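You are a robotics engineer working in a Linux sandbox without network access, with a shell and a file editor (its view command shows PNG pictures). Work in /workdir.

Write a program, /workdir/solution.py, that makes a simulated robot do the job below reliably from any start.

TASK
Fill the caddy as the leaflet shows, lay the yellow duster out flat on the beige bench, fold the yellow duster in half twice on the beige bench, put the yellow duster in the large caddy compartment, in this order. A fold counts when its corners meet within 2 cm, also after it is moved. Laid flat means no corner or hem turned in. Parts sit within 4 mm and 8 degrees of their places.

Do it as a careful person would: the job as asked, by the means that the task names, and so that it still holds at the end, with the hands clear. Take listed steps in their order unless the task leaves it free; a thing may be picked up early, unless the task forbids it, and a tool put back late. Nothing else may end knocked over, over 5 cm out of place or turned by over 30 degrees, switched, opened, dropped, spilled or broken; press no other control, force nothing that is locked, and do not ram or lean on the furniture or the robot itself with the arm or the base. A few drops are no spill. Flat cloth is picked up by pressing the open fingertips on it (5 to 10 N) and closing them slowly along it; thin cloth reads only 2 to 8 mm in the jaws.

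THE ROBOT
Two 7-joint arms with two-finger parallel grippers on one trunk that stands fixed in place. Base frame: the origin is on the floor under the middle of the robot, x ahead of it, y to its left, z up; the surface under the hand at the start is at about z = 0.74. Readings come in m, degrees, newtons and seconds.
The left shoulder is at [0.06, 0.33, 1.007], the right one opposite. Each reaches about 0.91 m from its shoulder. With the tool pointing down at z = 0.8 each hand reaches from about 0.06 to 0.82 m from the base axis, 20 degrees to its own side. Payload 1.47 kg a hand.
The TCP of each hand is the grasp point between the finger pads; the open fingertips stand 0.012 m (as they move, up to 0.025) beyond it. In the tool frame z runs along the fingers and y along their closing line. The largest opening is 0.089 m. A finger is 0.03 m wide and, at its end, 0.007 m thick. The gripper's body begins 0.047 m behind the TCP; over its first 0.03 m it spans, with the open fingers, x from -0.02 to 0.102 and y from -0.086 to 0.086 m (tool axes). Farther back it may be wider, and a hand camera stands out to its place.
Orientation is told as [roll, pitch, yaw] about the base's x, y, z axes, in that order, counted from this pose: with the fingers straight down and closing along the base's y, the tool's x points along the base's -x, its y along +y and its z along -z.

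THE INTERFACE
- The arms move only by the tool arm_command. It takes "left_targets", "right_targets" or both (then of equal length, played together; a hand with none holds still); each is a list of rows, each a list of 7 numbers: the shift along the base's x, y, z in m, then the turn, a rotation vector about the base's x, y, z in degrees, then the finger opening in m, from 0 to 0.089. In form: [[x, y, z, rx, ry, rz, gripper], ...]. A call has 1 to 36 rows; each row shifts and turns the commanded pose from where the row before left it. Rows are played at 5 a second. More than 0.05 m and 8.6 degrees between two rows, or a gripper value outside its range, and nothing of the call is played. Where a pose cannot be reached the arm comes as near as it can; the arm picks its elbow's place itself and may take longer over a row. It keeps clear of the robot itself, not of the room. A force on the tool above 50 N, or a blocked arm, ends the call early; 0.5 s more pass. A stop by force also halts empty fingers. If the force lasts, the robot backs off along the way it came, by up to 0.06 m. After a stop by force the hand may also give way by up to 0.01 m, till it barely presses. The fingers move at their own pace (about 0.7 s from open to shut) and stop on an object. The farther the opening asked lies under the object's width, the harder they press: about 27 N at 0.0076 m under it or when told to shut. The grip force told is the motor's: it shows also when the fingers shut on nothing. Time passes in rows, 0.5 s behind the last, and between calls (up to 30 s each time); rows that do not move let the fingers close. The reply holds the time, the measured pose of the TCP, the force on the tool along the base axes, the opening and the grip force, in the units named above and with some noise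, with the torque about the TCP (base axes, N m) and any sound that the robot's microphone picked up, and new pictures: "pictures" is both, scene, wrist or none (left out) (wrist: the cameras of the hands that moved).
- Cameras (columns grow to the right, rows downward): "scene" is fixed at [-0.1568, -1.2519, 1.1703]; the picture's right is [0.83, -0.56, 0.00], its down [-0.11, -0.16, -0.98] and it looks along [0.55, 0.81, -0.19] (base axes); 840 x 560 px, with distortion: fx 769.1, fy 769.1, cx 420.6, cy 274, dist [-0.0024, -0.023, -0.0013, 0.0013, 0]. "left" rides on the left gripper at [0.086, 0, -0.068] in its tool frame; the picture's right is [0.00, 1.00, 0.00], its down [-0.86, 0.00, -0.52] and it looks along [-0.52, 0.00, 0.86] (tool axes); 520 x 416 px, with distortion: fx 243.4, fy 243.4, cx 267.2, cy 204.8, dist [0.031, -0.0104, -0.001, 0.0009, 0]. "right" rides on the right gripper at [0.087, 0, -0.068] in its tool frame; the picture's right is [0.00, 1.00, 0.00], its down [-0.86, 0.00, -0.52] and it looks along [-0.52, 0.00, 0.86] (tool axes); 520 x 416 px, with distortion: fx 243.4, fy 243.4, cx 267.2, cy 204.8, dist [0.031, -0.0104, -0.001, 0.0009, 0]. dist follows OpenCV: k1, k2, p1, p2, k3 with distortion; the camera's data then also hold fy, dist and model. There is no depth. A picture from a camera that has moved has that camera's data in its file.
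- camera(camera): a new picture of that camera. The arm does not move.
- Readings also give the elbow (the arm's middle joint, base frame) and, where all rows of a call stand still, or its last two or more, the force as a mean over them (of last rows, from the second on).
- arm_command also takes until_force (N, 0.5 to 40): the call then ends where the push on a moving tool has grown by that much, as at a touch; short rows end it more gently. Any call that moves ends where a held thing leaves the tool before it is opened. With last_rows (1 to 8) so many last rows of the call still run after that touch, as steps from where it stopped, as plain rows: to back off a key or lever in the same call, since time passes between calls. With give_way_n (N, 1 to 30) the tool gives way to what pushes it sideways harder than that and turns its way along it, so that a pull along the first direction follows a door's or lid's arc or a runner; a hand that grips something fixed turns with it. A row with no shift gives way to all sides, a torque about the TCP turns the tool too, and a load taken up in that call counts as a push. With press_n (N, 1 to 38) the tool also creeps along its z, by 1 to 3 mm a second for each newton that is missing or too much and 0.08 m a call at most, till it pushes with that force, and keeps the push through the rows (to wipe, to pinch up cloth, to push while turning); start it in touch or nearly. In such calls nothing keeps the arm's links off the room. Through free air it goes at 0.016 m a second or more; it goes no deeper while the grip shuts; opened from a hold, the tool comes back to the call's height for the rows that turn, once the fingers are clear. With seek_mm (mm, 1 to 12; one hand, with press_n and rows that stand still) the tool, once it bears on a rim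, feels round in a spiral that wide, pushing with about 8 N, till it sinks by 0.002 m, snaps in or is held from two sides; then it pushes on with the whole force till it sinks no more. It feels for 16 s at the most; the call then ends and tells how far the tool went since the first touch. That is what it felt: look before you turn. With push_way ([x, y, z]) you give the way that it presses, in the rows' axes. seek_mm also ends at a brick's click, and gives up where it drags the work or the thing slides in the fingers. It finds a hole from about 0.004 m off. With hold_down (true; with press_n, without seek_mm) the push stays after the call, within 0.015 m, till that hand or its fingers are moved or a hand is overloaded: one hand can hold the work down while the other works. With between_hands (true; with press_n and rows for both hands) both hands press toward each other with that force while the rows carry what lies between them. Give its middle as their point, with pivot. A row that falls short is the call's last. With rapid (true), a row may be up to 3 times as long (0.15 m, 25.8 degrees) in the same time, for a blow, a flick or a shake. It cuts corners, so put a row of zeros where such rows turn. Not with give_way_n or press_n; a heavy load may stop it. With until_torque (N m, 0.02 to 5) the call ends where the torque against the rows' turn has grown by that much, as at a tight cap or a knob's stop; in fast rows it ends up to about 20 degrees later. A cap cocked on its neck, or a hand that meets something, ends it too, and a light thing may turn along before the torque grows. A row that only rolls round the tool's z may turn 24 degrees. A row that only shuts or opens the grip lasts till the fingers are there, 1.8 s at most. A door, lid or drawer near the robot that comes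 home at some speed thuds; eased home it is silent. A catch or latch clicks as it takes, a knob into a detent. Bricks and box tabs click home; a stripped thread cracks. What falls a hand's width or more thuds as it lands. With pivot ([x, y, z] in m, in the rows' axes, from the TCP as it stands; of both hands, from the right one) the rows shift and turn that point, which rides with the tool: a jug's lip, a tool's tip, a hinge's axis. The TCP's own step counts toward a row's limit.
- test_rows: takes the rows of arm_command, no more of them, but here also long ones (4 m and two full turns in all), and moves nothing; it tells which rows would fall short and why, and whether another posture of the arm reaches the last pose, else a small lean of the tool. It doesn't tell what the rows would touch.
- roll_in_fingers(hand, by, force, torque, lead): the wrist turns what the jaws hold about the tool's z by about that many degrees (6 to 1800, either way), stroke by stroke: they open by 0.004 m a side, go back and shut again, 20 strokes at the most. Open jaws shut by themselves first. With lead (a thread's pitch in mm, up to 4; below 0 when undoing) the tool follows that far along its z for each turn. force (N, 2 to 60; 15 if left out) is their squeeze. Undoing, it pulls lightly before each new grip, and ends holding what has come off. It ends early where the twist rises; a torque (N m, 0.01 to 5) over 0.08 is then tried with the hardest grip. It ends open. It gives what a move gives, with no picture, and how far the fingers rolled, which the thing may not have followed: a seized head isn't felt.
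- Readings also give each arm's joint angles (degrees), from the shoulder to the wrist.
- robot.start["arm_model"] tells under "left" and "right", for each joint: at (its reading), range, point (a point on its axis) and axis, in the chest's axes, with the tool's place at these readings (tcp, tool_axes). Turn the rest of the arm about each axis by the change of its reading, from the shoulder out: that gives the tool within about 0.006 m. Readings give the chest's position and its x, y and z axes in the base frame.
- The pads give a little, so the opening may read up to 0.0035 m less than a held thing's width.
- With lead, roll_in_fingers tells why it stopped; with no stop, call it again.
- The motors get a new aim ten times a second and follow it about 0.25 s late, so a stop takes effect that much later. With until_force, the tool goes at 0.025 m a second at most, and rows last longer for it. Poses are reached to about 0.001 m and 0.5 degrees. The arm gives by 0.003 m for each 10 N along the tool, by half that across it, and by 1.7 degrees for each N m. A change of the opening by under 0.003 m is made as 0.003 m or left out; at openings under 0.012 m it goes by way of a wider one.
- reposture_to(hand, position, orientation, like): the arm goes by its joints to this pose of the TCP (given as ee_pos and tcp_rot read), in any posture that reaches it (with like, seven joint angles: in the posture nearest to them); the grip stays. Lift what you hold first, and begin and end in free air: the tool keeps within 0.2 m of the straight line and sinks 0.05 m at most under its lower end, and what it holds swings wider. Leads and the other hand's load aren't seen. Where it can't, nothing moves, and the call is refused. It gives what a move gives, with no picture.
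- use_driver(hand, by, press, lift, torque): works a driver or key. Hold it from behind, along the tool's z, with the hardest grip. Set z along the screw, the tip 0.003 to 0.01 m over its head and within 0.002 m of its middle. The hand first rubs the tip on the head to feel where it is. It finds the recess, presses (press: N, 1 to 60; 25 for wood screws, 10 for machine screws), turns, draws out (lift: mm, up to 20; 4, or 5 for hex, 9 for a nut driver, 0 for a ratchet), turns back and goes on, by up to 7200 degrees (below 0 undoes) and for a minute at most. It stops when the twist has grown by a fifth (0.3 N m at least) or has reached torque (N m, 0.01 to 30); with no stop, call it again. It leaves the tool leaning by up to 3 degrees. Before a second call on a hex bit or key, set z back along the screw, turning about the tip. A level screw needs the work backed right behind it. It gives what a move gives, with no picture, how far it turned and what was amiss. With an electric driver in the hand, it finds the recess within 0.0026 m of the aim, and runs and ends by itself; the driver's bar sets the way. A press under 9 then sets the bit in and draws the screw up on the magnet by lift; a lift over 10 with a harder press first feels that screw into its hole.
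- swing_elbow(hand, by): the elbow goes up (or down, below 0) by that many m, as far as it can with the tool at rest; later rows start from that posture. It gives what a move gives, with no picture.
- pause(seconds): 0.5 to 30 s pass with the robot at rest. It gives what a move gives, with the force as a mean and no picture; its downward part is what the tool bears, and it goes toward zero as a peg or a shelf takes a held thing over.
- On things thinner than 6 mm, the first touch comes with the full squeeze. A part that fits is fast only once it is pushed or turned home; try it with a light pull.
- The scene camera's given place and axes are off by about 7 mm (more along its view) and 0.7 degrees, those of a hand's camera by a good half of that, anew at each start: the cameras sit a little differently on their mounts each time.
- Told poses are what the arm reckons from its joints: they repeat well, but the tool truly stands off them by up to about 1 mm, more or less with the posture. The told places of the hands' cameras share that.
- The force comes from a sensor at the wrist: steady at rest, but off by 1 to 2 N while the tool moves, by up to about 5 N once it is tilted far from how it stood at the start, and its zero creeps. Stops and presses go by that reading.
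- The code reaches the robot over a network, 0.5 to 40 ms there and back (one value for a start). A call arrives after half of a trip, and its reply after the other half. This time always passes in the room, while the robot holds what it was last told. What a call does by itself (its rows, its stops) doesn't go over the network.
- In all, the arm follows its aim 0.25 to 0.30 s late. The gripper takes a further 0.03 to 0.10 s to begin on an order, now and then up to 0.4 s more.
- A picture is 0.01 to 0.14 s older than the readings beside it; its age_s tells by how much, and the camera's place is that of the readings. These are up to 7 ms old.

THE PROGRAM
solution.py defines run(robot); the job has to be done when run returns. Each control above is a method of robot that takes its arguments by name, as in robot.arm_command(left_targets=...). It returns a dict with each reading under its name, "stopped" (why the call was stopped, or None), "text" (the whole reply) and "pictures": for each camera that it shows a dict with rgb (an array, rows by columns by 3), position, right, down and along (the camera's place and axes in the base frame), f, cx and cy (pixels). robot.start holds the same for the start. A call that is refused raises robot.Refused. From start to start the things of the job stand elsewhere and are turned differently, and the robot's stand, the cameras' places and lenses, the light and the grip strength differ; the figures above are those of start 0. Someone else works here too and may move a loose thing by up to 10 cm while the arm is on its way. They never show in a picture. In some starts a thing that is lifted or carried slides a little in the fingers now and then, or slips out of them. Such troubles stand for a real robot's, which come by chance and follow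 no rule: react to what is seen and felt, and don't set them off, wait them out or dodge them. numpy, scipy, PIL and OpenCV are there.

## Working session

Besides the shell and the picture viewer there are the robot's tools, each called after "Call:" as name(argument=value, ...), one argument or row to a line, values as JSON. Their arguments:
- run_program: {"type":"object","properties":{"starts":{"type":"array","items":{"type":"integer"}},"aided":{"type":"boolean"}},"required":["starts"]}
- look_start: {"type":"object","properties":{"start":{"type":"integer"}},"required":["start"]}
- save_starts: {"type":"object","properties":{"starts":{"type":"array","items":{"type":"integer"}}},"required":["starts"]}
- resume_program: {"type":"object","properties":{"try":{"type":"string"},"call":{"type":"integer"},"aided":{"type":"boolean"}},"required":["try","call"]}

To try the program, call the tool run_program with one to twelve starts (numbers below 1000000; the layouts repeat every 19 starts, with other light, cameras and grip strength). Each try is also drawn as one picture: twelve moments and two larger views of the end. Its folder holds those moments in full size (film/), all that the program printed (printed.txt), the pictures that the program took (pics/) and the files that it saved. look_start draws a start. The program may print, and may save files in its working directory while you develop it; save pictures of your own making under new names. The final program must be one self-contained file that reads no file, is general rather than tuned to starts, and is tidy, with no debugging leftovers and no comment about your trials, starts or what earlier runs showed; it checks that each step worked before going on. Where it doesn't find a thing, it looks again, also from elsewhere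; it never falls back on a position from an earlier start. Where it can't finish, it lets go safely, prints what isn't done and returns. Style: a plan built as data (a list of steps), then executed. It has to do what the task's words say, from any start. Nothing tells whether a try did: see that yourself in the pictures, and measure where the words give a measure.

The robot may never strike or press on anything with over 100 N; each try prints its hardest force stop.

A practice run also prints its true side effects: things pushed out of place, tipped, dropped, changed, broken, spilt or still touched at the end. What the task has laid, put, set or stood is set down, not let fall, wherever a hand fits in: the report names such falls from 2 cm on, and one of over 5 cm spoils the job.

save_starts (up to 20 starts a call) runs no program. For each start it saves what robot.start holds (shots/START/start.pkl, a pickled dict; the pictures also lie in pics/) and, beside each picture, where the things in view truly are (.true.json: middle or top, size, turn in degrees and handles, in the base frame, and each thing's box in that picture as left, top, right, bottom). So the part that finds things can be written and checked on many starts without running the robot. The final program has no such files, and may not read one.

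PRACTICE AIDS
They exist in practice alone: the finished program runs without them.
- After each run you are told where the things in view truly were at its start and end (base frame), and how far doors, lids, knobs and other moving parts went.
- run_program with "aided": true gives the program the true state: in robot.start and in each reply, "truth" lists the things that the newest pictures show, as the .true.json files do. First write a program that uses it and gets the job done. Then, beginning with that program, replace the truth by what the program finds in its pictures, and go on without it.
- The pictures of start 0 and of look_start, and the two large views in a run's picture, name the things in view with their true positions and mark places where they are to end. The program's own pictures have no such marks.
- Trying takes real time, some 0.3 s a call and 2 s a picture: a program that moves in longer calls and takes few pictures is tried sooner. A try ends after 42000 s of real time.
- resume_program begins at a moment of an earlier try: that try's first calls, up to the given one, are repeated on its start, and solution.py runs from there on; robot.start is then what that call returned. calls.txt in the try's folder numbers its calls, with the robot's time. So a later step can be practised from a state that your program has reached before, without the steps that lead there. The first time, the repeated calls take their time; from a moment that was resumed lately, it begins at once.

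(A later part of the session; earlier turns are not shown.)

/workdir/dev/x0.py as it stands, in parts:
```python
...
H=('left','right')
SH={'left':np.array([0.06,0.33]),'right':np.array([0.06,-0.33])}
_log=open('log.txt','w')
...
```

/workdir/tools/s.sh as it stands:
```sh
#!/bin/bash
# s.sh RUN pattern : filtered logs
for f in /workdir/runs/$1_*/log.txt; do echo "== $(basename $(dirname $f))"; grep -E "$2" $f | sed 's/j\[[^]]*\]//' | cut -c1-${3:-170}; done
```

```bash
cd /workdir; tools/s.sh 026 '^(SEE|PAIR|PINCH|PRINT|FOLD|PEEK)|would|left the' 210 | sed "s/'left': //g; s/'right': //g; s/ True / /; s/ at \[.*\] z/ z/"
```

```text
== 026_start1
SEE 0.378 0.0424 [256.  70. 233. 222.] [ 1. 14. 15.  6.] open 0.4 top 0.792 gaps [93, 254, 233, 155, 254, 236] z [0, 4, 0, 0]
PAIR 0.65 0.57 0.187 106 (0, 0) c3:1 c2:0
PINCH [0.0028, 0.0036] [array([ 2. , -1.5, -2.7]), array([ 2. ,  1. , -2.3])]
SEE 1.023 0.0047 [302. 303. 304. 301.] [2. 2. 4. 1.] open 1.0 top 0.748 gaps [303, 303, 301, 304, 436, 421] z [0, 4, 0, 7]
PEEK flat open 1.0 top 0.748 gaps [303, 303, 301, 304, 436, 421] [[-153, 156, 0], [-150, -148, 4], [153, -154, 0], [151, 147, 7]]
FOLD 0 0.0 {(0.509,0.036,-90), (0.509,-0.228,90)} {(0.510,0.032,-90), (0.510,-0.232,90)} [ 1. -0. -0.]
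PINCH [0.0032, 0.0036] [array([ 1.1, -1.4, -1.3]), array([ 1.4, -0.2, -0.8])]
PEEK hang open 0.11 top 0.906 gaps [298, 31, 303, 26, 310, 294] [[-15, 153, 12], [-12, -145, 13], [17, -155, 14], [10, 148, 18]]
PEEK laid open 0.48 top 0.764 gaps [304, 41, 304, 39, 315, 298] [[-20, 156, 0], [-19, -148, 4], [21, -156, 0], [18, 148, 0]]
SEE 0.512 0.0056 [146. 306. 152. 307.] [1. 6. 1. 1.] open 0.5 top 0.756 gaps [304, 41, 303, 39, 314, 298] z [0, 4, 0, 0]
PEEK fold open 0.5 top 0.756 gaps [304, 41, 303, 39, 314, 298] [[-20, 156, 0], [-19, -148, 4], [21, -155, 0], [18, 148, 0]]
FOLD 0 1.0 {(0.506,-0.101,180), (0.395,-0.100,-0)} {(0.506,-0.160,-180), (0.394,-0.160,0)} [ 0. -1. -0.]
PINCH [0.0048, 0.0028] [array([ 1. , -1.6, -0.8]), array([1.5, 1. , 0.3])]
PEEK hang open 0.11 top 0.907 gaps [40, 67, 61, 40, 86, 56] [[-25, 25, 14], [-24, -15, 19], [38, -32, 0], [12, 23, 0]]
PEEK laid open 0.25 top 0.778 gaps [43, 66, 38, 56, 75, 70] [[-33, 16, 0], [-27, -27, 0], [37, -11, 0], [22, 22, 10]]
SEE 0.258 0.0108 [153. 156. 147. 153.] [7. 9. 8. 2.] open 0.27 top 0.773 gaps [44, 66, 40, 57, 77, 70] z [0, 0, 0, 7]
PEEK fold open 0.27 top 0.773 gaps [44, 66, 40, 57, 77, 70] [[-34, 16, 0], [-26, -27, 0], [38, -12, 0], [22, 24, 7]]
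== 026_start11
SEE 0.34 0.0312 [244.  97. 203. 236.] [ 7. 12.  7.  6.] open 0.37 top 0.792 gaps [88, 242, 171, 90, 217, 169] z [1, 2, 0, 11]
PAIR 0.43 0.15 0.165 69 (0, 0) c3:36 c2:17
PINCH [0.0028, 0.0024] [array([ 2.1, -1.8, -2.3]), array([ 2.4,  0.7, -2.6])]
SEE 1.0 0.0081 [298. 295. 300. 303.] [2. 9. 2. 4.] open 0.98 top 0.766 gaps [301, 291, 280, 298, 409, 417] z [10, 1, 25, 0]
PAIR 0.6 0.62 0.266 81 (0, 0) c0:1 c1:2
PINCH [0.002, 0.0024] [array([ 2.4, -1. , -2.3]), array([ 2.4,  1.5, -2.2])]
SEE 0.985 0.011 [307. 290. 287. 305.] [5. 4. 7. 2.] open 0.96 top 0.757 gaps [295, 303, 297, 272, 408, 417] z [11, 9, 0, 0]
PAIR 0.63 0.46 0.261 89 (0, 0) c3:1 c2:5
PINCH [0.0024, 0.0028] [array([ 1.8, -1.3, -2.3]), array([ 2.5,  1.3, -2.3])]
SEE 1.031 0.0058 [304. 307. 305. 300.] [3. 5. 3. 2.] open 1.0 top 0.754 gaps [298, 304, 300, 301, 423, 428] z [0, 0, 13, 4]
PEEK flat open 1.0 top 0.754 gaps [298, 304, 300, 301, 423, 428] [[-150, 148, 0], [-153, -150, 0], [151, -149, 13], [151, 151, 4]]
FOLD 0 0.0 {(0.528,0.112,-90), (0.528,-0.154,90)} {(0.510,0.113,-90), (0.510,-0.153,90)} [ 1. -0. -0.]
PINCH [0.0032, 0.0028] [array([ 1.5, -0.8, -0.9]), array([ 1.8,  1.4, -1.2])]
PEEK hang open 0.09 top 0.907 gaps [297, 30, 300, 23, 298, 302] [[-15, 147, 18], [-11, -150, 13], [19, -149, 16], [7, 151, 15]]
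PEEK laid open 0.5 top 0.764 gaps [299, 40, 305, 34, 304, 304] [[-16, 150, 0], [-20, -150, 0], [20, -152, 0], [18, 152, 0]]
SEE 0.52 0.0052 [152. 308. 151. 305.] [1. 2. 1. 2.] open 0.53 top 0.748 gaps [299, 40, 305, 34, 304, 304] z [0, 0, 0, 0]
PEEK fold open 0.53 top 0.748 gaps [299, 40, 305, 34, 304, 304] [[-16, 150, 0], [-20, -150, 0], [20, -152, 0], [18, 152, 0]]
FOLD 0 1.0 {(0.508,-0.020,-180), (0.395,-0.021,0)} {(0.507,-0.080,-180), (0.393,-0.080,0)} [ 0. -1. -0.]
PINCH [0.0044, 0.0068] [array([ 0.7, -1.7, -0.5]), array([2.1, 1.4, 0.3])]
PEEK hang open 0.09 top 0.908 gaps [39, 34, 9, 23, 28, 28] [[-5, 20, 17], [-16, -18, 19], [15, -2, 14], [6, -1, 13]]
PEEK laid open 0.25 top 0.776 gaps [41, 31, 21, 20, 17, 29] [[5, 8, 35], [-14, -9, 3], [4, -7, 28], [5, 9, 15]]
SEE 0.255 0.0139 [155. 147. 152. 150.] [10.  8.  3. 14.] open 0.27 top 0.77 gaps [38, 29, 20, 22, 16, 25] z [29, 1, 22, 7]
PEEK fold open 0.27 top 0.77 gaps [38, 29, 20, 22, 16, 25] [[4, 8, 29], [-14, -10, 1], [6, -6, 22], [3, 7, 7]]
== 026_start13
SEE 0.359 0.0247 [110. 217. 199. 225.] [11. 16.  3.  5.] open 0.39 top 0.799 gaps [110, 243, 170, 115, 220, 210] z [5, 0, 0, 0]
PAIR 0.54 0.31 0.164 58 (0, 0) c3:2 c2:40
PINCH [0.0022, 0.0022] [array([ 1.9, -2. , -1.7]), array([ 1.7,  0.9, -1.7])]
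SEE 0.972 0.0261 [289. 302. 310. 285.] [4. 4. 4. 2.] open 0.95 top 0.753 gaps [243, 234, 288, 302, 424, 313] z [0, 0, 9, 8]
PAIR 0.43 0.7 0.267 -2 (0, 180) c3:2 c0:0
PINCH [0.003, 0.0022] [array([ 1.4, -2.4, -2.2]), array([ 2.1,  1.2, -2.5])]
SEE 1.031 0.0065 [303. 305. 303. 304.] [2. 1. 4. 1.] open 1.0 top 0.751 gaps [304, 299, 298, 301, 430, 420] z [0, 0, 0, 9]
PEEK flat open 1.0 top 0.751 gaps [304, 299, 298, 301, 430, 420] [[153, -154, 0], [-151, -146, 0], [-149, 152, 0], [149, 148, 9]]
FOLD 0 0.0 {(0.509,0.141,-90), (0.510,-0.126,90)} {(0.510,0.133,-90), (0.510,-0.133,90)} [ 1. -0. -0.]
PINCH [0.0033, 0.0033] [array([ 1.8, -0.5, -0.5]), array([ 1.9,  0.9, -1.1])]
PEEK hang open 0.1 top 0.906 gaps [36, 296, 15, 303, 306, 294] [[12, -155, 14], [-22, -144, 16], [-2, 151, 14], [12, 148, 17]]
PEEK laid open 0.47 top 0.763 gaps [38, 300, 37, 303, 309, 298] [[18, -154, 0], [-19, -147, 0], [-18, 153, 0], [19, 149, 0]]
SEE 0.515 0.0052 [150. 309. 150. 305.] [1. 5. 4. 2.] open 0.51 top 0.754 gaps [38, 300, 37, 302, 308, 299] z [0, 0, 0, 0]
PEEK fold open 0.51 top 0.754 gaps [38, 300, 37, 302, 308, 299] [[18, -154, 0], [-20, -148, 0], [-18, 152, 0], [19, 148, 0]]
FOLD 0 1.0 {(0.506,0.000,-179), (0.394,-0.001,1)} {(0.506,-0.060,-180), (0.394,-0.060,0)} [ 0. -1. -0.]
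PINCH [0.0044, 0.0037] [array([ 0.6, -1.7, -0.2]), array([1.4, 0.6, 0.3])]
PEEK hang open 0.1 top 0.908 gaps [48, 55, 20, 11, 31, 48] [[15, 5, 14], [-10, -34, 25], [-11, 20, 20], [5, 9, 15]]
PEEK laid open 0.25 top 0.768 gaps [38, 7, 13, 27, 38, 17] [[25, 4, 3], [-11, -9, 0], [-12, -2, 1], [-2, 6, 0]]
SEE 0.255 0.0089 [149. 150. 155. 151.] [ 8.  8. 11.  2.] open 0.27 top 0.764 gaps [39, 9, 13, 28, 38, 19] z [3, 0, 1, 0]
PEEK fold open 0.27 top 0.764 gaps [39, 9, 13, 28, 38, 19] [[26, 4, 3], [-10, -10, 0], [-12, -1, 1], [-2, 7, 0]]
== 026_start15
SEE 0.345 0.0411 [249.  65. 231. 212.] [ 6.  9. 12.  9.] open 0.38 top 0.805 gaps [97, 238, 245, 129, 244, 218] z [4, 0, 0, 0]
PAIR 0.62 0.23 0.168 78 (0, 0) c3:2 c2:48
PINCH [0.0032, 0.0024] [array([ 1.5, -1.6, -2.4]), array([ 1.6,  1. , -2.6])]
SEE 0.82 0.0169 [316. 301. 308. 187.] [13.  1.  5.  1.] open 0.8 top 0.766 gaps [193, 291, 291, 304, 407, 351] z [0, 0, 0, 7]
PAIR 0.47 0.78 0.268 0 (0, 180) c3:1 c0:0
PINCH [0.0024, 0.0024] [array([ 1.4, -2.4, -2.5]), array([ 2.2,  1.1, -2.4])]
SEE 1.031 0.0056 [305. 305. 303. 302.] [2. 1. 6. 2.] open 1.0 top 0.753 gaps [306, 300, 298, 301, 434, 418] z [0, 0, 0, 12]
PEEK flat open 1.0 top 0.753 gaps [306, 300, 298, 301, 434, 418] [[154, -155, 0], [-152, -145, 0], [-150, 155, 0], [148, 146, 12]]
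FOLD 0 0.0 {(0.528,0.117,-89), (0.530,-0.148,91)} {(0.510,0.113,-90), (0.510,-0.153,90)} [ 1. -0. -0.]
PINCH [0.0032, 0.0032] [array([ 1.5, -1. , -1. ]), array([ 1.5,  0.9, -1.1])]
PEEK hang open 0.11 top 0.906 gaps [23, 301, 22, 303, 311, 295] [[13, -156, 13], [-9, -147, 15], [-13, 154, 16], [9, 148, 18]]
PEEK laid open 0.5 top 0.764 gaps [40, 303, 38, 303, 314, 297] [[19, -156, 0], [-20, -147, 0], [-18, 156, 0], [19, 147, 0]]
SEE 0.514 0.0066 [148. 307. 151. 308.] [1. 6. 3. 2.] open 0.52 top 0.753 gaps [39, 302, 37, 303, 313, 296] z [0, 0, 0, 0]
PEEK fold open 0.52 top 0.753 gaps [39, 302, 37, 303, 313, 296] [[18, -156, 0], [-20, -147, 0], [-18, 155, 0], [18, 147, 0]]
FOLD 0 1.0 {(0.506,-0.020,180), (0.394,-0.019,-0)} {(0.506,-0.080,-180), (0.395,-0.080,0)} [ 0. -1. -0.]
PINCH [0.0057, 0.0027] [array([ 1.5, -1.4, -0.3]), array([1.5, 0.8, 1.1])]
PEEK hang open 0.1 top 0.907 gaps [43, 53, 40, 19, 46, 25] [[20, 6, 11], [-7, -26, 21], [-20, 25, 22], [7, -5, 19]]
PEEK laid open 0.24 top 0.768 gaps [47, 22, 3, 34, 37, 22] [[28, 9, 2], [-11, -17, 1], [-9, 5, 1], [-6, 4, 1]]
SEE 0.25 0.0038 [148. 149. 151. 149.] [11.  9.  2.  3.] open 0.26 top 0.763 gaps [46, 23, 3, 35, 37, 21] z [1, 0, 1, 0]
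PEEK fold open 0.26 top 0.763 gaps [46, 23, 3, 35, 37, 21] [[28, 7, 1], [-11, -17, 0], [-9, 6, 1], [-7, 4, 0]]
== 026_start3
SEE 0.348 0.0271 [151. 224. 186. 174.] [ 7.  7.  2. 11.] open 0.37 top 0.793 gaps [104, 225, 136, 124, 180, 221] z [0, 0, 0, 0]
PAIR 0.64 0.16 0.153 65 (0, 0) c3:1 c2:56
PINCH [0.0027, 0.0036] [array([ 1.6, -1.3, -1.9]), array([2.2, 2.2, 0. ])]
SEE 0.807 0.0148 [306. 306. 311. 176.] [2. 2. 4. 6.] open 0.8 top 0.765 gaps [166, 300, 292, 304, 378, 369] z [13, 0, 0, 5]
PAIR 0.62 0.76 0.265 159 (180, 0) c1:2 c2:1
PINCH [0.0, 0.0023] [array([ 2. , -0.2, -0.4]), array([ 2.4,  2.3, -2.2])]
SEE 0.801 0.019 [307. 305. 309. 175.] [2. 3. 3. 6.] open 0.78 top 0.766 gaps [165, 298, 292, 301, 376, 366] z [11, 0, 6, 5]
PAIR 0.69 0.53 0.262 160 (180, 0) c1:2 c2:5
PINCH [0.0027, 0.0027] [array([ 1.3, -1.3, -0.2]), array([ 2.3,  2.4, -2.2])]
SEE 1.022 0.0132 [305. 300. 301. 305.] [4. 4. 4. 1.] open 0.99 top 0.752 gaps [298, 300, 288, 287, 429, 400] z [0, 11, 0, 0]
PAIR 0.51 0.79 0.264 -2 (0, 180) c1:1 c0:2
  #109 200s/257 travel<pinch<open_out r:[0.3832 0.1318 0.956 ] [ -0.2  0. 176.9] F[ 0. -0.2 0. ] T[0.03 0.  0. ] w0.0605  right hand out of reach, approached as far as the arm can: row 17 (row 17: the arm would
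PINCH [0.0023, 0.0023] [array([ 1.8, -1.6, -1.6]), array([ 1.1,  2. , -2.1])]
SEE 1.036 0.0093 [305. 305. 303. 305.] [5. 1. 5. 2.] open 1.0 top 0.754 gaps [305, 304, 295, 295, 433, 414] z [0, 9, 4, 13]
PAIR 0.47 0.66 0.266 -4 (0, 180) c1:2 c2:1
  #134 252s/341 travel<pinch<open_out r:[0.3949 0.1323 0.9575] [ 0.1  0. 178.1] F[-0.1 -0.1 -0.3] T[ 0.  -0.03 -0.01] w0.0605  right hand out of reach, approached as far as the arm can: row 18 (row 18: the arm 
PINCH [0.0023, 0.0023] [array([ 1.3, -1.7, -1.6]), array([ 1.1,  0.2, -2. ])]
SEE 1.035 0.0127 [306. 303. 304. 306.] [3. 3. 2. 1.] open 1.0 top 0.751 gaps [307, 299, 291, 289, 435, 402] z [0, 0, 0, 0]
PAIR 0.58 0.78 0.269 -1 (0, 180) c1:3 c0:0
PINCH [0.0027, 0.0023] [array([ 1.1, -1.8, -1.6]), array([ 2.4,  1.5, -2.2])]
SEE 1.035 0.009 [304. 303. 303. 308.] [5. 2. 6. 1.] open 1.0 top 0.754 gaps [301, 304, 297, 291, 432, 411] z [0, 13, 1, 12]
PAIR 0.35 0.78 0.267 -4 (0, 180) c1:2 c2:1
  #184 359s/523 travel<pinch<open_out r:[0.3936 0.1326 0.9565] [ -0.1  0. 178.1] F[-0.2 -0.2 -0.5] T[ 0.03 -0.03 0. ] w0.0605  right hand out of reach, approached as far as the arm can: row 18 (row 18: the arm 
PINCH [0.0021, 0.0023] [array([ 1.7, -0.4, -1.6]), array([ 0.8,  1. , -2.1])]
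SEE 0.978 0.0144 [311. 302. 267. 309.] [2. 2. 2. 2.] open 0.95 top 0.762 gaps [274, 294, 291, 288, 429, 380] z [6, 4, 1, 0]
PAIR 0.61 0.74 0.236 -4 (0, 180) c1:3 c0:2
  #209 413s/600 travel<pinch<open_out r:[0.387 0.1403 0.9566] [ -0.1 -0.1 174.8] F[-0.3 0.4 -0.5] T[-0.08 -0.05 0. ] w0.0596  right hand out of reach, approached as far as the arm can: row 18 (row 18: the arm w
PINCH [0.0027, 0.0023] [array([ 1.2, -3. , -1.6]), array([ 0.5,  1.3, -2.1])]
SEE 1.034 0.0103 [305. 299. 304. 309.] [5. 3. 5. 1.] open 1.0 top 0.758 gaps [300, 300, 299, 290, 433, 406] z [0, 17, 0, 13]
PAIR 0.86 0.0 0.264 91 (0, 0) c2:1 c3:9
PINCH [0.0027, 0.0023] [array([ 1.9, -1.7, -1.8]), array([ 2.2,  1.3, -2.2])]
SEE 0.958 0.0107 [276. 301. 290. 304.] [5. 4. 2. 3.] open 0.94 top 0.759 gaps [300, 303, 290, 267, 405, 415] z [0, 0, 0, 0]
PAIR 0.71 0.39 0.262 1 (0, 180) c2:3 c1:11
PINCH [0.0023, 0.0023] [array([ 1.8, -1.5, -1.6]), array([ 2.4,  2.1, -2. ])]
PRINT TROUBLE the duster does not lie flat
== 026_start5
SEE 0.383 0.0264 [129. 241. 189. 218.] [6. 6. 2. 7.] open 0.4 top 0.792 gaps [105, 248, 190, 113, 235, 203] z [0, 0, 0, 0]
PAIR 0.64 0.27 0.16 52 (0, 0) c3:2 c2:13
PINCH [0.0025, 0.0031] [array([ 1.9, -1.4, -1.7]), array([ 2.3,  0.5, -0.8])]
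SEE 1.026 0.0033 [300. 302. 305. 305.] [1. 5. 2. 1.] open 1.0 top 0.755 gaps [303, 297, 296, 304, 429, 420] z [6, 3, 10, 4]
PEEK flat open 1.0 top 0.755 gaps [303, 297, 296, 304, 429, 420] [[-168, 137, 6], [-131, -164, 3], [164, -134, 10], [135, 161, 4]]
FOLD 0 0.3 {(0.624,0.081,-84), (0.653,-0.183,96)} {(0.610,0.113,-90), (0.610,-0.153,90)} [ 1. -0. -0.]
PINCH [0.0036, 0.0025] [array([ 1.6, -1.2, -0.7]), array([ 2.1,  0.8, -0.6])]
PEEK hang open 0.1 top 0.906 gaps [298, 38, 298, 31, 304, 296] [[-20, 151, 13], [-14, -148, 14], [24, -151, 17], [11, 148, 15]]
PEEK laid open 0.5 top 0.763 gaps [305, 8, 302, 9, 308, 299] [[-4, 155, 2], [-3, -150, 5], [3, -153, 0], [2, 149, 0]]
SEE 0.51 0.0064 [146. 306. 149. 310.] [2. 8. 7. 2.] open 0.52 top 0.757 gaps [304, 9, 302, 9, 308, 298] z [2, 5, 0, 0]
PEEK fold open 0.52 top 0.757 gaps [304, 9, 302, 9, 308, 298] [[-4, 155, 2], [-2, -150, 5], [4, -154, 0], [2, 149, 0]]
PRINT TROUBLE the duster cannot be reached to fold it
```

```bash
cd /workdir && ls && wc -l src/*.py && cat src/00_head.py && cat src/10_hands.py
```

```text
dev
pics
runs
shots
solution.py
src
start0
tools
viz
  155 src/00_head.py
  222 src/10_hands.py
   97 src/20_view.py
  192 src/30_things.py
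   96 src/40_grips.py
  131 src/50_scene.py
  147 src/60_caddy.py
  136 src/70_sheet.py
  239 src/80_duster.py
 1415 total
"""Fill a cleaning caddy, then spread, fold and stow a duster, with two arms and their hand cameras."""
import copy
import math
from dataclasses import dataclass, replace
from itertools import permutations, product

import cv2
import numpy as np
from scipy import ndimage
from scipy.optimize import least_squares
from scipy.spatial import cKDTree
from scipy.spatial.transform import Rotation

LEFT, RIGHT = HANDS = ("left", "right")
SHOULDER = {LEFT: np.array([0.06, 0.33, 1.007]), RIGHT: np.array([0.06, -0.33, 1.007])}
TOOL_DOWN = np.diag([-1.0, 1.0, -1.0])
CAMERA_IN_TOOL = np.array([0.086, 0.0, -0.068])
CAMERA_TILT = 31.0
OPEN = 0.089
UP = np.array([0.0, 0.0, 1.0])

BENCH = 0.74
CADDY_HALF = np.array([0.103, 0.153])
CADDY_FLOOR = BENCH + 0.003
CADDY_RIM = BENCH + 0.05
CLEAR = BENCH + 0.21


class Trouble(Exception):
    """A step could not be done."""


# ---------------------------------------------------------------- geometry

def vec(*values):
    return np.array(values, float)


def at(point, z):
    return vec(point[0], point[1], z)


def heading(degrees):
    return vec(math.cos(math.radians(degrees)), math.sin(math.radians(degrees)), 0.0)


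def bearing(vector):
    return math.degrees(math.atan2(vector[1], vector[0]))


def level(vector):
    """The horizontal unit vector along the given one."""
    return at(vector, 0.0) / max(math.hypot(vector[0], vector[1]), 1e-9)


def left_of(vector):
    return vec(-vector[1], vector[0], 0.0)


def norm(vector):
    return float(np.linalg.norm(vector))


def wrap(degrees, period=360.0):
    return (degrees + period / 2) % period - period / 2


def turn(vector):
    return Rotation.from_rotvec(vector, degrees=True).as_matrix()


def tool(yaw, pitch=0.0, roll=0.0):
    """The tool's axes; the camera is on the side opposite to the yaw's heading."""
    return Rotation.from_euler("xyz", [roll, pitch, yaw], degrees=True).as_matrix() @ TOOL_DOWN


def leaning(yaw, lean):
    return turn(at(lean, 0.0)) @ tool(yaw)


def yaw_and_lean(axes):
    back = -axes[:, 2]
    lean = level(np.cross(UP, back)) * math.degrees(math.atan2(math.hypot(back[0], back[1]), back[2]))
    return bearing(-(turn(-lean) @ axes)[:, 0]), lean


def tip_length(opening):
    """How far the fingertips stand beyond the TCP."""
    return math.sqrt(0.055 ** 2 - (opening / 2 - 0.009) ** 2) - 0.030


def box(xs, ys, zs):
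    return np.array([(x, y, z) for x in xs for y in ys for z in zs], float)


def rings(*profile, count=24):
    """Points on circles about the z axis, each given by its radius and its height over the bench."""
    return np.array([heading(angle) * radius + UP * (BENCH + height)
                     for radius, height in profile for angle in np.arange(count) * 360 / count])


def gripper_blocks(opening):
    """Blocks in the tool's frame that hold the pads, fingers, knuckles and links, the body, wrist and camera."""
    pad, finger, knuckle = opening / 2 + vec(0.007, 0.012, 0.032)
    link, tip = opening * 0.4 + 0.051, tip_length(opening)
    return np.array([[(-0.016, 0.016), (-pad, pad), (-0.02, tip)],
                     [(-0.016, 0.016), (-finger, finger), (-0.02, tip - 0.009)],
                     [(-0.016, 0.016), (-knuckle, knuckle), (-0.035, -0.01)],
                     [(-0.016, 0.016), (-link, link), (-0.1, -0.03)],
                     [(-0.03, 0.03), (-0.054, 0.054), (-0.1, -0.045)],
                     [(-0.053, 0.04), (-0.05, 0.05), (-0.2, -0.085)],
                     [(0.03, 0.108), (-0.013, 0.013), (-0.125, -0.058)]])


def finger_parts(opening):
    """The corners, in the tool's frame, of what the hand's camera sees of both fingers."""
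    parts = []
    for (xs, (_, outer), zs), inner in zip(gripper_blocks(opening), vec(0.5, 0.5, 0.5, 0.25) * opening):
        parts += [box(xs, (side * inner, side * outer), zs) for side in (-1, 1)]
    return parts


def gripper_gaps(place, axes, opening, points):
    """Each point's distance from the gripper."""
    blocks, local = gripper_blocks(opening), ((points - place) @ axes)[:, None]
    beyond = np.maximum(blocks[:, :, 0] - local, local - blocks[:, :, 1])
    return (np.linalg.norm(np.maximum(beyond, 0), axis=2) + np.minimum(beyond.max(2), 0)).min(1)


@dataclass
class Pose:
    """A place and a turn on the bench, or so much above it."""
    x: float
    y: float
    yaw: float
    lift: float = 0.0

    @property
    def centre(self):
        return vec(self.x, self.y, self.lift)

    def world(self, points):
        return np.asarray(points, float) @ turn(UP * self.yaw).T + self.centre

    def local(self, points):
        return (np.asarray(points, float) - self.centre) @ turn(UP * self.yaw)

    def then(self, inner):
        """The pose on the bench of something given in this one's frame."""
        return Pose(*self.world(inner.centre)[:2], self.yaw + inner.yaw, self.lift + inner.lift)

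    def sees(self, other):
        """The other pose in this one's frame."""
        x, y, lift = self.local(other.centre)
        return Pose(x, y, wrap(other.yaw - self.yaw), lift)

# ---------------------------------------------------------------- moving

class Arm:
    """The joints of one arm, to choose postures with the elbow upright and to foresee reach."""

    def __init__(self, hand, model, chest):
        self.hand = hand
        self.side = 1 if hand == LEFT else -1
        self.rest = np.array(model["at"], float)
        self.points = np.array([*model["point"], model["tcp"]], float) + chest
        self.spins = np.array(model["axis"], float)
        self.axes = np.array(model["tool_axes"], float).T

    def outward(self, place):
        return bearing(place - SHOULDER[self.hand])

    def forward(self, joints):
        """The joints' places and the TCP, the joints' axes, and the tool's axes."""
        points, spins, axes = self.points.copy(), self.spins.copy(), np.eye(3)
        for k, own in enumerate(turn(self.spins * (joints - self.rest)[:, None])):
            spins[k] = axes @ self.spins[k]
            axes = axes @ own
            points[k + 1] = points[k] + axes @ (self.points[k + 1] - self.points[k])
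        return points, spins, axes @ self.axes

    def solve(self, place, axes):
        """Joint angles for the pose, well within the joints' ends, or None."""
        out = self.outward(place - 0.25 * axes[:, 2])
        wrist = (yaw_and_lean(axes)[0] - out) % 360 - 180
        joints, free = vec(-self.side * out, 10, 0, 105, 0, 65, self.side * wrist), [0, 1, 3, 4, 5, 6]
        for _ in range(25):
            points, spins, now = self.forward(joints)
            error = np.concatenate([place - points[7], 0.3 * Rotation.from_matrix(axes @ now.T).as_rotvec()])
            if norm(error) < 1e-4:
                fine = joints[3] > 42 and joints[3] < 170 and joints[5] > 12 and abs(joints[6]) < 165
                return joints if fine and abs(joints[4]) < 90 else None
            slopes = np.hstack([np.cross(spins, points[7] - points[:7]), 0.3 * spins])[free].T
            change = np.degrees(np.linalg.solve(slopes.T @ slopes + 2e-5 * np.eye(6), slopes.T @ error))
            joints[free] += change * min(1.0, 25 / np.abs(change).max())
        return None

    def leftmost(self, joints):
        """How far the housings of the elbow and the wrist stand out along y."""
        points, spins, _ = self.forward(joints)
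        return max(points[k, 1] + length * spins[k, 1] + radius * math.sqrt(max(1 - spins[k, 1] ** 2, 0))
                   for k, length, radius in ((3, 0.13, 0.045), (5, 0.088, 0.035)))


@dataclass
class Aim:
    """A waypoint of one hand; what is left out stays as it is."""
    place: np.ndarray = None
    axes: np.ndarray = None
    opening: float = None


class Hands:
    """Both arms: their latest readings, their moves and their cameras."""

    def __init__(self, robot):
        self.robot = robot
        self.reading = robot.start
        self.arm = {hand: Arm(hand, robot.start["arm_model"][hand], robot.start["chest position"]) for hand in HANDS}
        self.aim = {hand: Aim(self.place(hand), self.axes(hand), OPEN) for hand in HANDS}
        self.mount = {hand: np.zeros(6) for hand in HANDS}
        self.wall = SHOULDER[LEFT][1] + 0.2

    def place(self, hand):
        return np.array(self.reading[hand + "_ee_pos"], float)

    def axes(self, hand):
        roll, pitch, yaw = self.reading[hand + "_tcp_rot"]
        return tool(yaw, pitch, roll)

    def force(self, hand):
        return np.array(self.reading.get(hand + "_mean force", self.reading[hand + "_wrist_force"]), float)

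    def width(self, hand):
        return self.reading[hand + "_grip_width"]

    def squeeze(self, hand):
        return self.reading[hand + "_grip_force"]

    def joints(self, hand):
        return np.array(self.reading[hand + "_joint angles"], float)

    def plan(self, paths, step, spin):
        """Rows along the waypoints. The wrist turns the way that keeps the camera from facing its shoulder."""
        rows, state = {hand: [] for hand in paths}, {}
        for hand in paths:
            yaw, lean = yaw_and_lean(self.aim[hand].axes)
            wound = self.arm[hand].outward(self.place(hand)) + 180 + self.arm[hand].side * self.joints(hand)[6]
            state[hand] = (self.aim[hand].place, wound + wrap(yaw - wound), lean, self.aim[hand].opening)
        for aims in zip(*paths.values()):
            before, count = dict(state), 1
            for hand, aim in zip(paths, aims):
                place, yaw, lean, opening = state[hand]
                place = place if aim.place is None else aim.place
                if aim.axes is not None:
                    (yaw, lean), out = yaw_and_lean(aim.axes), self.arm[hand].outward(place)
                    yaw = out + (yaw - out) % 360
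                state[hand] = (place, yaw, lean, opening if aim.opening is None else aim.opening)
                angle = math.hypot(yaw - before[hand][1], norm(lean - before[hand][2]))
                count = max(count, math.ceil(max(norm(place - before[hand][0]) / step, angle / spin) - 1e-6))
            for hand in paths:
                (start, yaw0, lean0, _), (place, yaw, lean, opening) = before[hand], state[hand]
                stages = [leaning(yaw0 + (yaw - yaw0) * k, lean0 + (lean - lean0) * k)
                          for k in np.linspace(0, 1, count + 1)]
                for last, following in zip(stages, stages[1:]):
                    twist = Rotation.from_matrix(following @ last.T).as_rotvec(degrees=True)
                    rows[hand].append([float(value) for value in (*(place - start) / count, *twist, opening)])
        return rows

    def note_aim(self, hand, place, axes, opening):
        """Keeps track of the commanded pose, from which rows count; the readings take out its drift."""
        shift, twist = self.place(hand) - place, Rotation.from_matrix(self.axes(hand) @ axes.T).as_rotvec(degrees=True)
        trust = 1.0 if norm(shift) > 0.002 or norm(twist) > 1.0 else 0.3
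        self.aim[hand] = Aim(place + trust * shift, turn(trust * twist) @ axes, opening)

    def play(self, rows, **options):
        """Plays the rows; tells whether all of them were played."""
        for first in range(0, len(next(iter(rows.values()))), 36):
            parts = {hand: its_rows[first:first + 36] for hand, its_rows in rows.items()}
            self.reading = self.robot.arm_command(**{hand + "_targets": parts[hand] for hand in parts}, **options)
            for hand, part in parts.items():
                passed = [(self.aim[hand].place, self.aim[hand].axes)]
                for row in np.repeat(part, 10, 0) / 10:
                    passed.append((passed[-1][0] + row[:3], turn(row[3:6]) @ passed[-1][1]))
                if self.reading["stopped"]:
                    passed.sort(key=lambda pose: -norm(pose[0] - self.place(hand)))
                self.note_aim(hand, *passed[-1], part[-1][6])
            if self.reading["stopped"] or "out of reach" in self.reading["text"]:
                return False
        return True

    def move(self, paths, step=0.04, spin=8.0, **options):
        return self.play(self.plan(paths, step, spin), **options)

    def go(self, hand, *aims, **options):
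        return self.move({hand: aims}, **options)

    def shift(self, hand, offset, **options):
        return self.go(hand, Aim(self.aim[hand].place + offset), **options)

    def wait(self, hands, rows=2):
        return self.move({hand: [Aim()] * rows for hand in hands})

    def grip(self, hands, opening, rows=3):
        return self.move({hand: [Aim(opening=opening)] * rows for hand in hands})

    def wall_gap(self, hand, joints, opening):
        points, _, axes = self.arm[hand].forward(joints)
        corners = np.concatenate([box(*block) for block in gripper_blocks(opening)]) @ axes.T + points[7]
        return self.wall - max(self.arm[hand].leftmost(joints), corners[:, 1].max())

    def posture(self, hand, place, axes, opening=OPEN):
        """Joint angles for the pose that keep the arm off the side wall, or None."""
        joints = self.arm[hand].solve(place, axes)
        return joints if joints is not None and self.wall_gap(hand, joints, opening) > 0 else None

    def route(self, hand, start, goal, opening):
        """The postures to pass between two; near the side wall the arm first swings away from it."""
        for swing in range(0, 50, 5):
            legs = [joints + vec(swing, 0, 0, 0, 0, 0, 0) for joints in (start, goal)]
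            if all(self.wall_gap(hand, between, opening) > 0 for between in np.linspace(*legs, 14)[1:-1]):
                break
        return [start, *legs, goal] if swing else [start, goal]

    def travel(self, hand, place, axes):
        """A long way through free air, by the joints; tells whether nothing stopped it."""
        goal = self.arm[hand].solve(place, axes)
        if goal is None:
            raise Trouble(f"the {hand} hand cannot reach {np.round(place, 2)}")
        for joints in self.route(hand, self.joints(hand), goal, self.aim[hand].opening)[1:]:
            points, _, its_axes = self.arm[hand].forward(joints)
            angles = Rotation.from_matrix(its_axes @ TOOL_DOWN).as_euler("xyz", degrees=True)
            try:
                self.reading = self.robot.reposture_to(hand=hand, position=points[7].tolist(),
                                                       orientation=angles.tolist(), like=joints.tolist())
                self.note_aim(hand, points[7], its_axes, self.aim[hand].opening)
            except self.robot.Refused:
                self.go(hand, Aim(points[7], its_axes))
            if self.reading["stopped"]:
                return False
        return True

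    def rise(self, hand, z=CLEAR):
        """Goes up to the height; where the arm is too short for that, it draws in on the way."""
        place, path = self.aim[hand].place, []
        for height in np.arange(z, place[2] + 0.004, -0.03)[::-1]:
            for _ in range(3):
                if self.arm[hand].solve(at(place, height), self.axes(hand)) is None and norm(place[:2]) > 0.6:
                    place = place + 0.01 * level(SHOULDER[hand] - place)
            path.append(Aim(at(place, height)))
        return not path or self.go(hand, *path)

    def park(self, hand):
        self.rise(hand)
        self.travel(hand, SHOULDER[hand] + vec(0.33, -0.2 * (hand == RIGHT), 0.05), tool(180.0))

    def look(self, hand):
        fingers = [part @ self.axes(hand).T + self.place(hand) for part in finger_parts(self.width(hand))]
        return View(self.robot.camera(camera=hand)["pictures"][hand], self.mount[hand], fingers)

    def look_from(self, hand, place, axes):
        """A picture taken at rest with the tool at that pose."""
        self.rise(hand)
        self.travel(hand, place, axes)
        self.wait([hand], 1)
        return self.look(hand)

    def look_at(self, hand, target, yaw, slant, distance):
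        """A picture of the target along about that heading and that far from straight down; None if out of reach."""
        for change, less in product((0, 15, -15, 30, -30), (0, 8)):
            sight = heading(yaw + change) * math.sin(math.radians(slant - less)) - UP * math.cos(math.radians(slant - less))
            axes = tool(yaw + change, max(CAMERA_TILT - 8 - slant, 0))
            place = target - distance * sight - axes @ CAMERA_IN_TOOL
            place = place - sight * max(CLEAR - place[2], 0) / -sight[2]
            if self.posture(hand, place, axes) is not None:
                return self.look_from(hand, place, axes)
        return None
```

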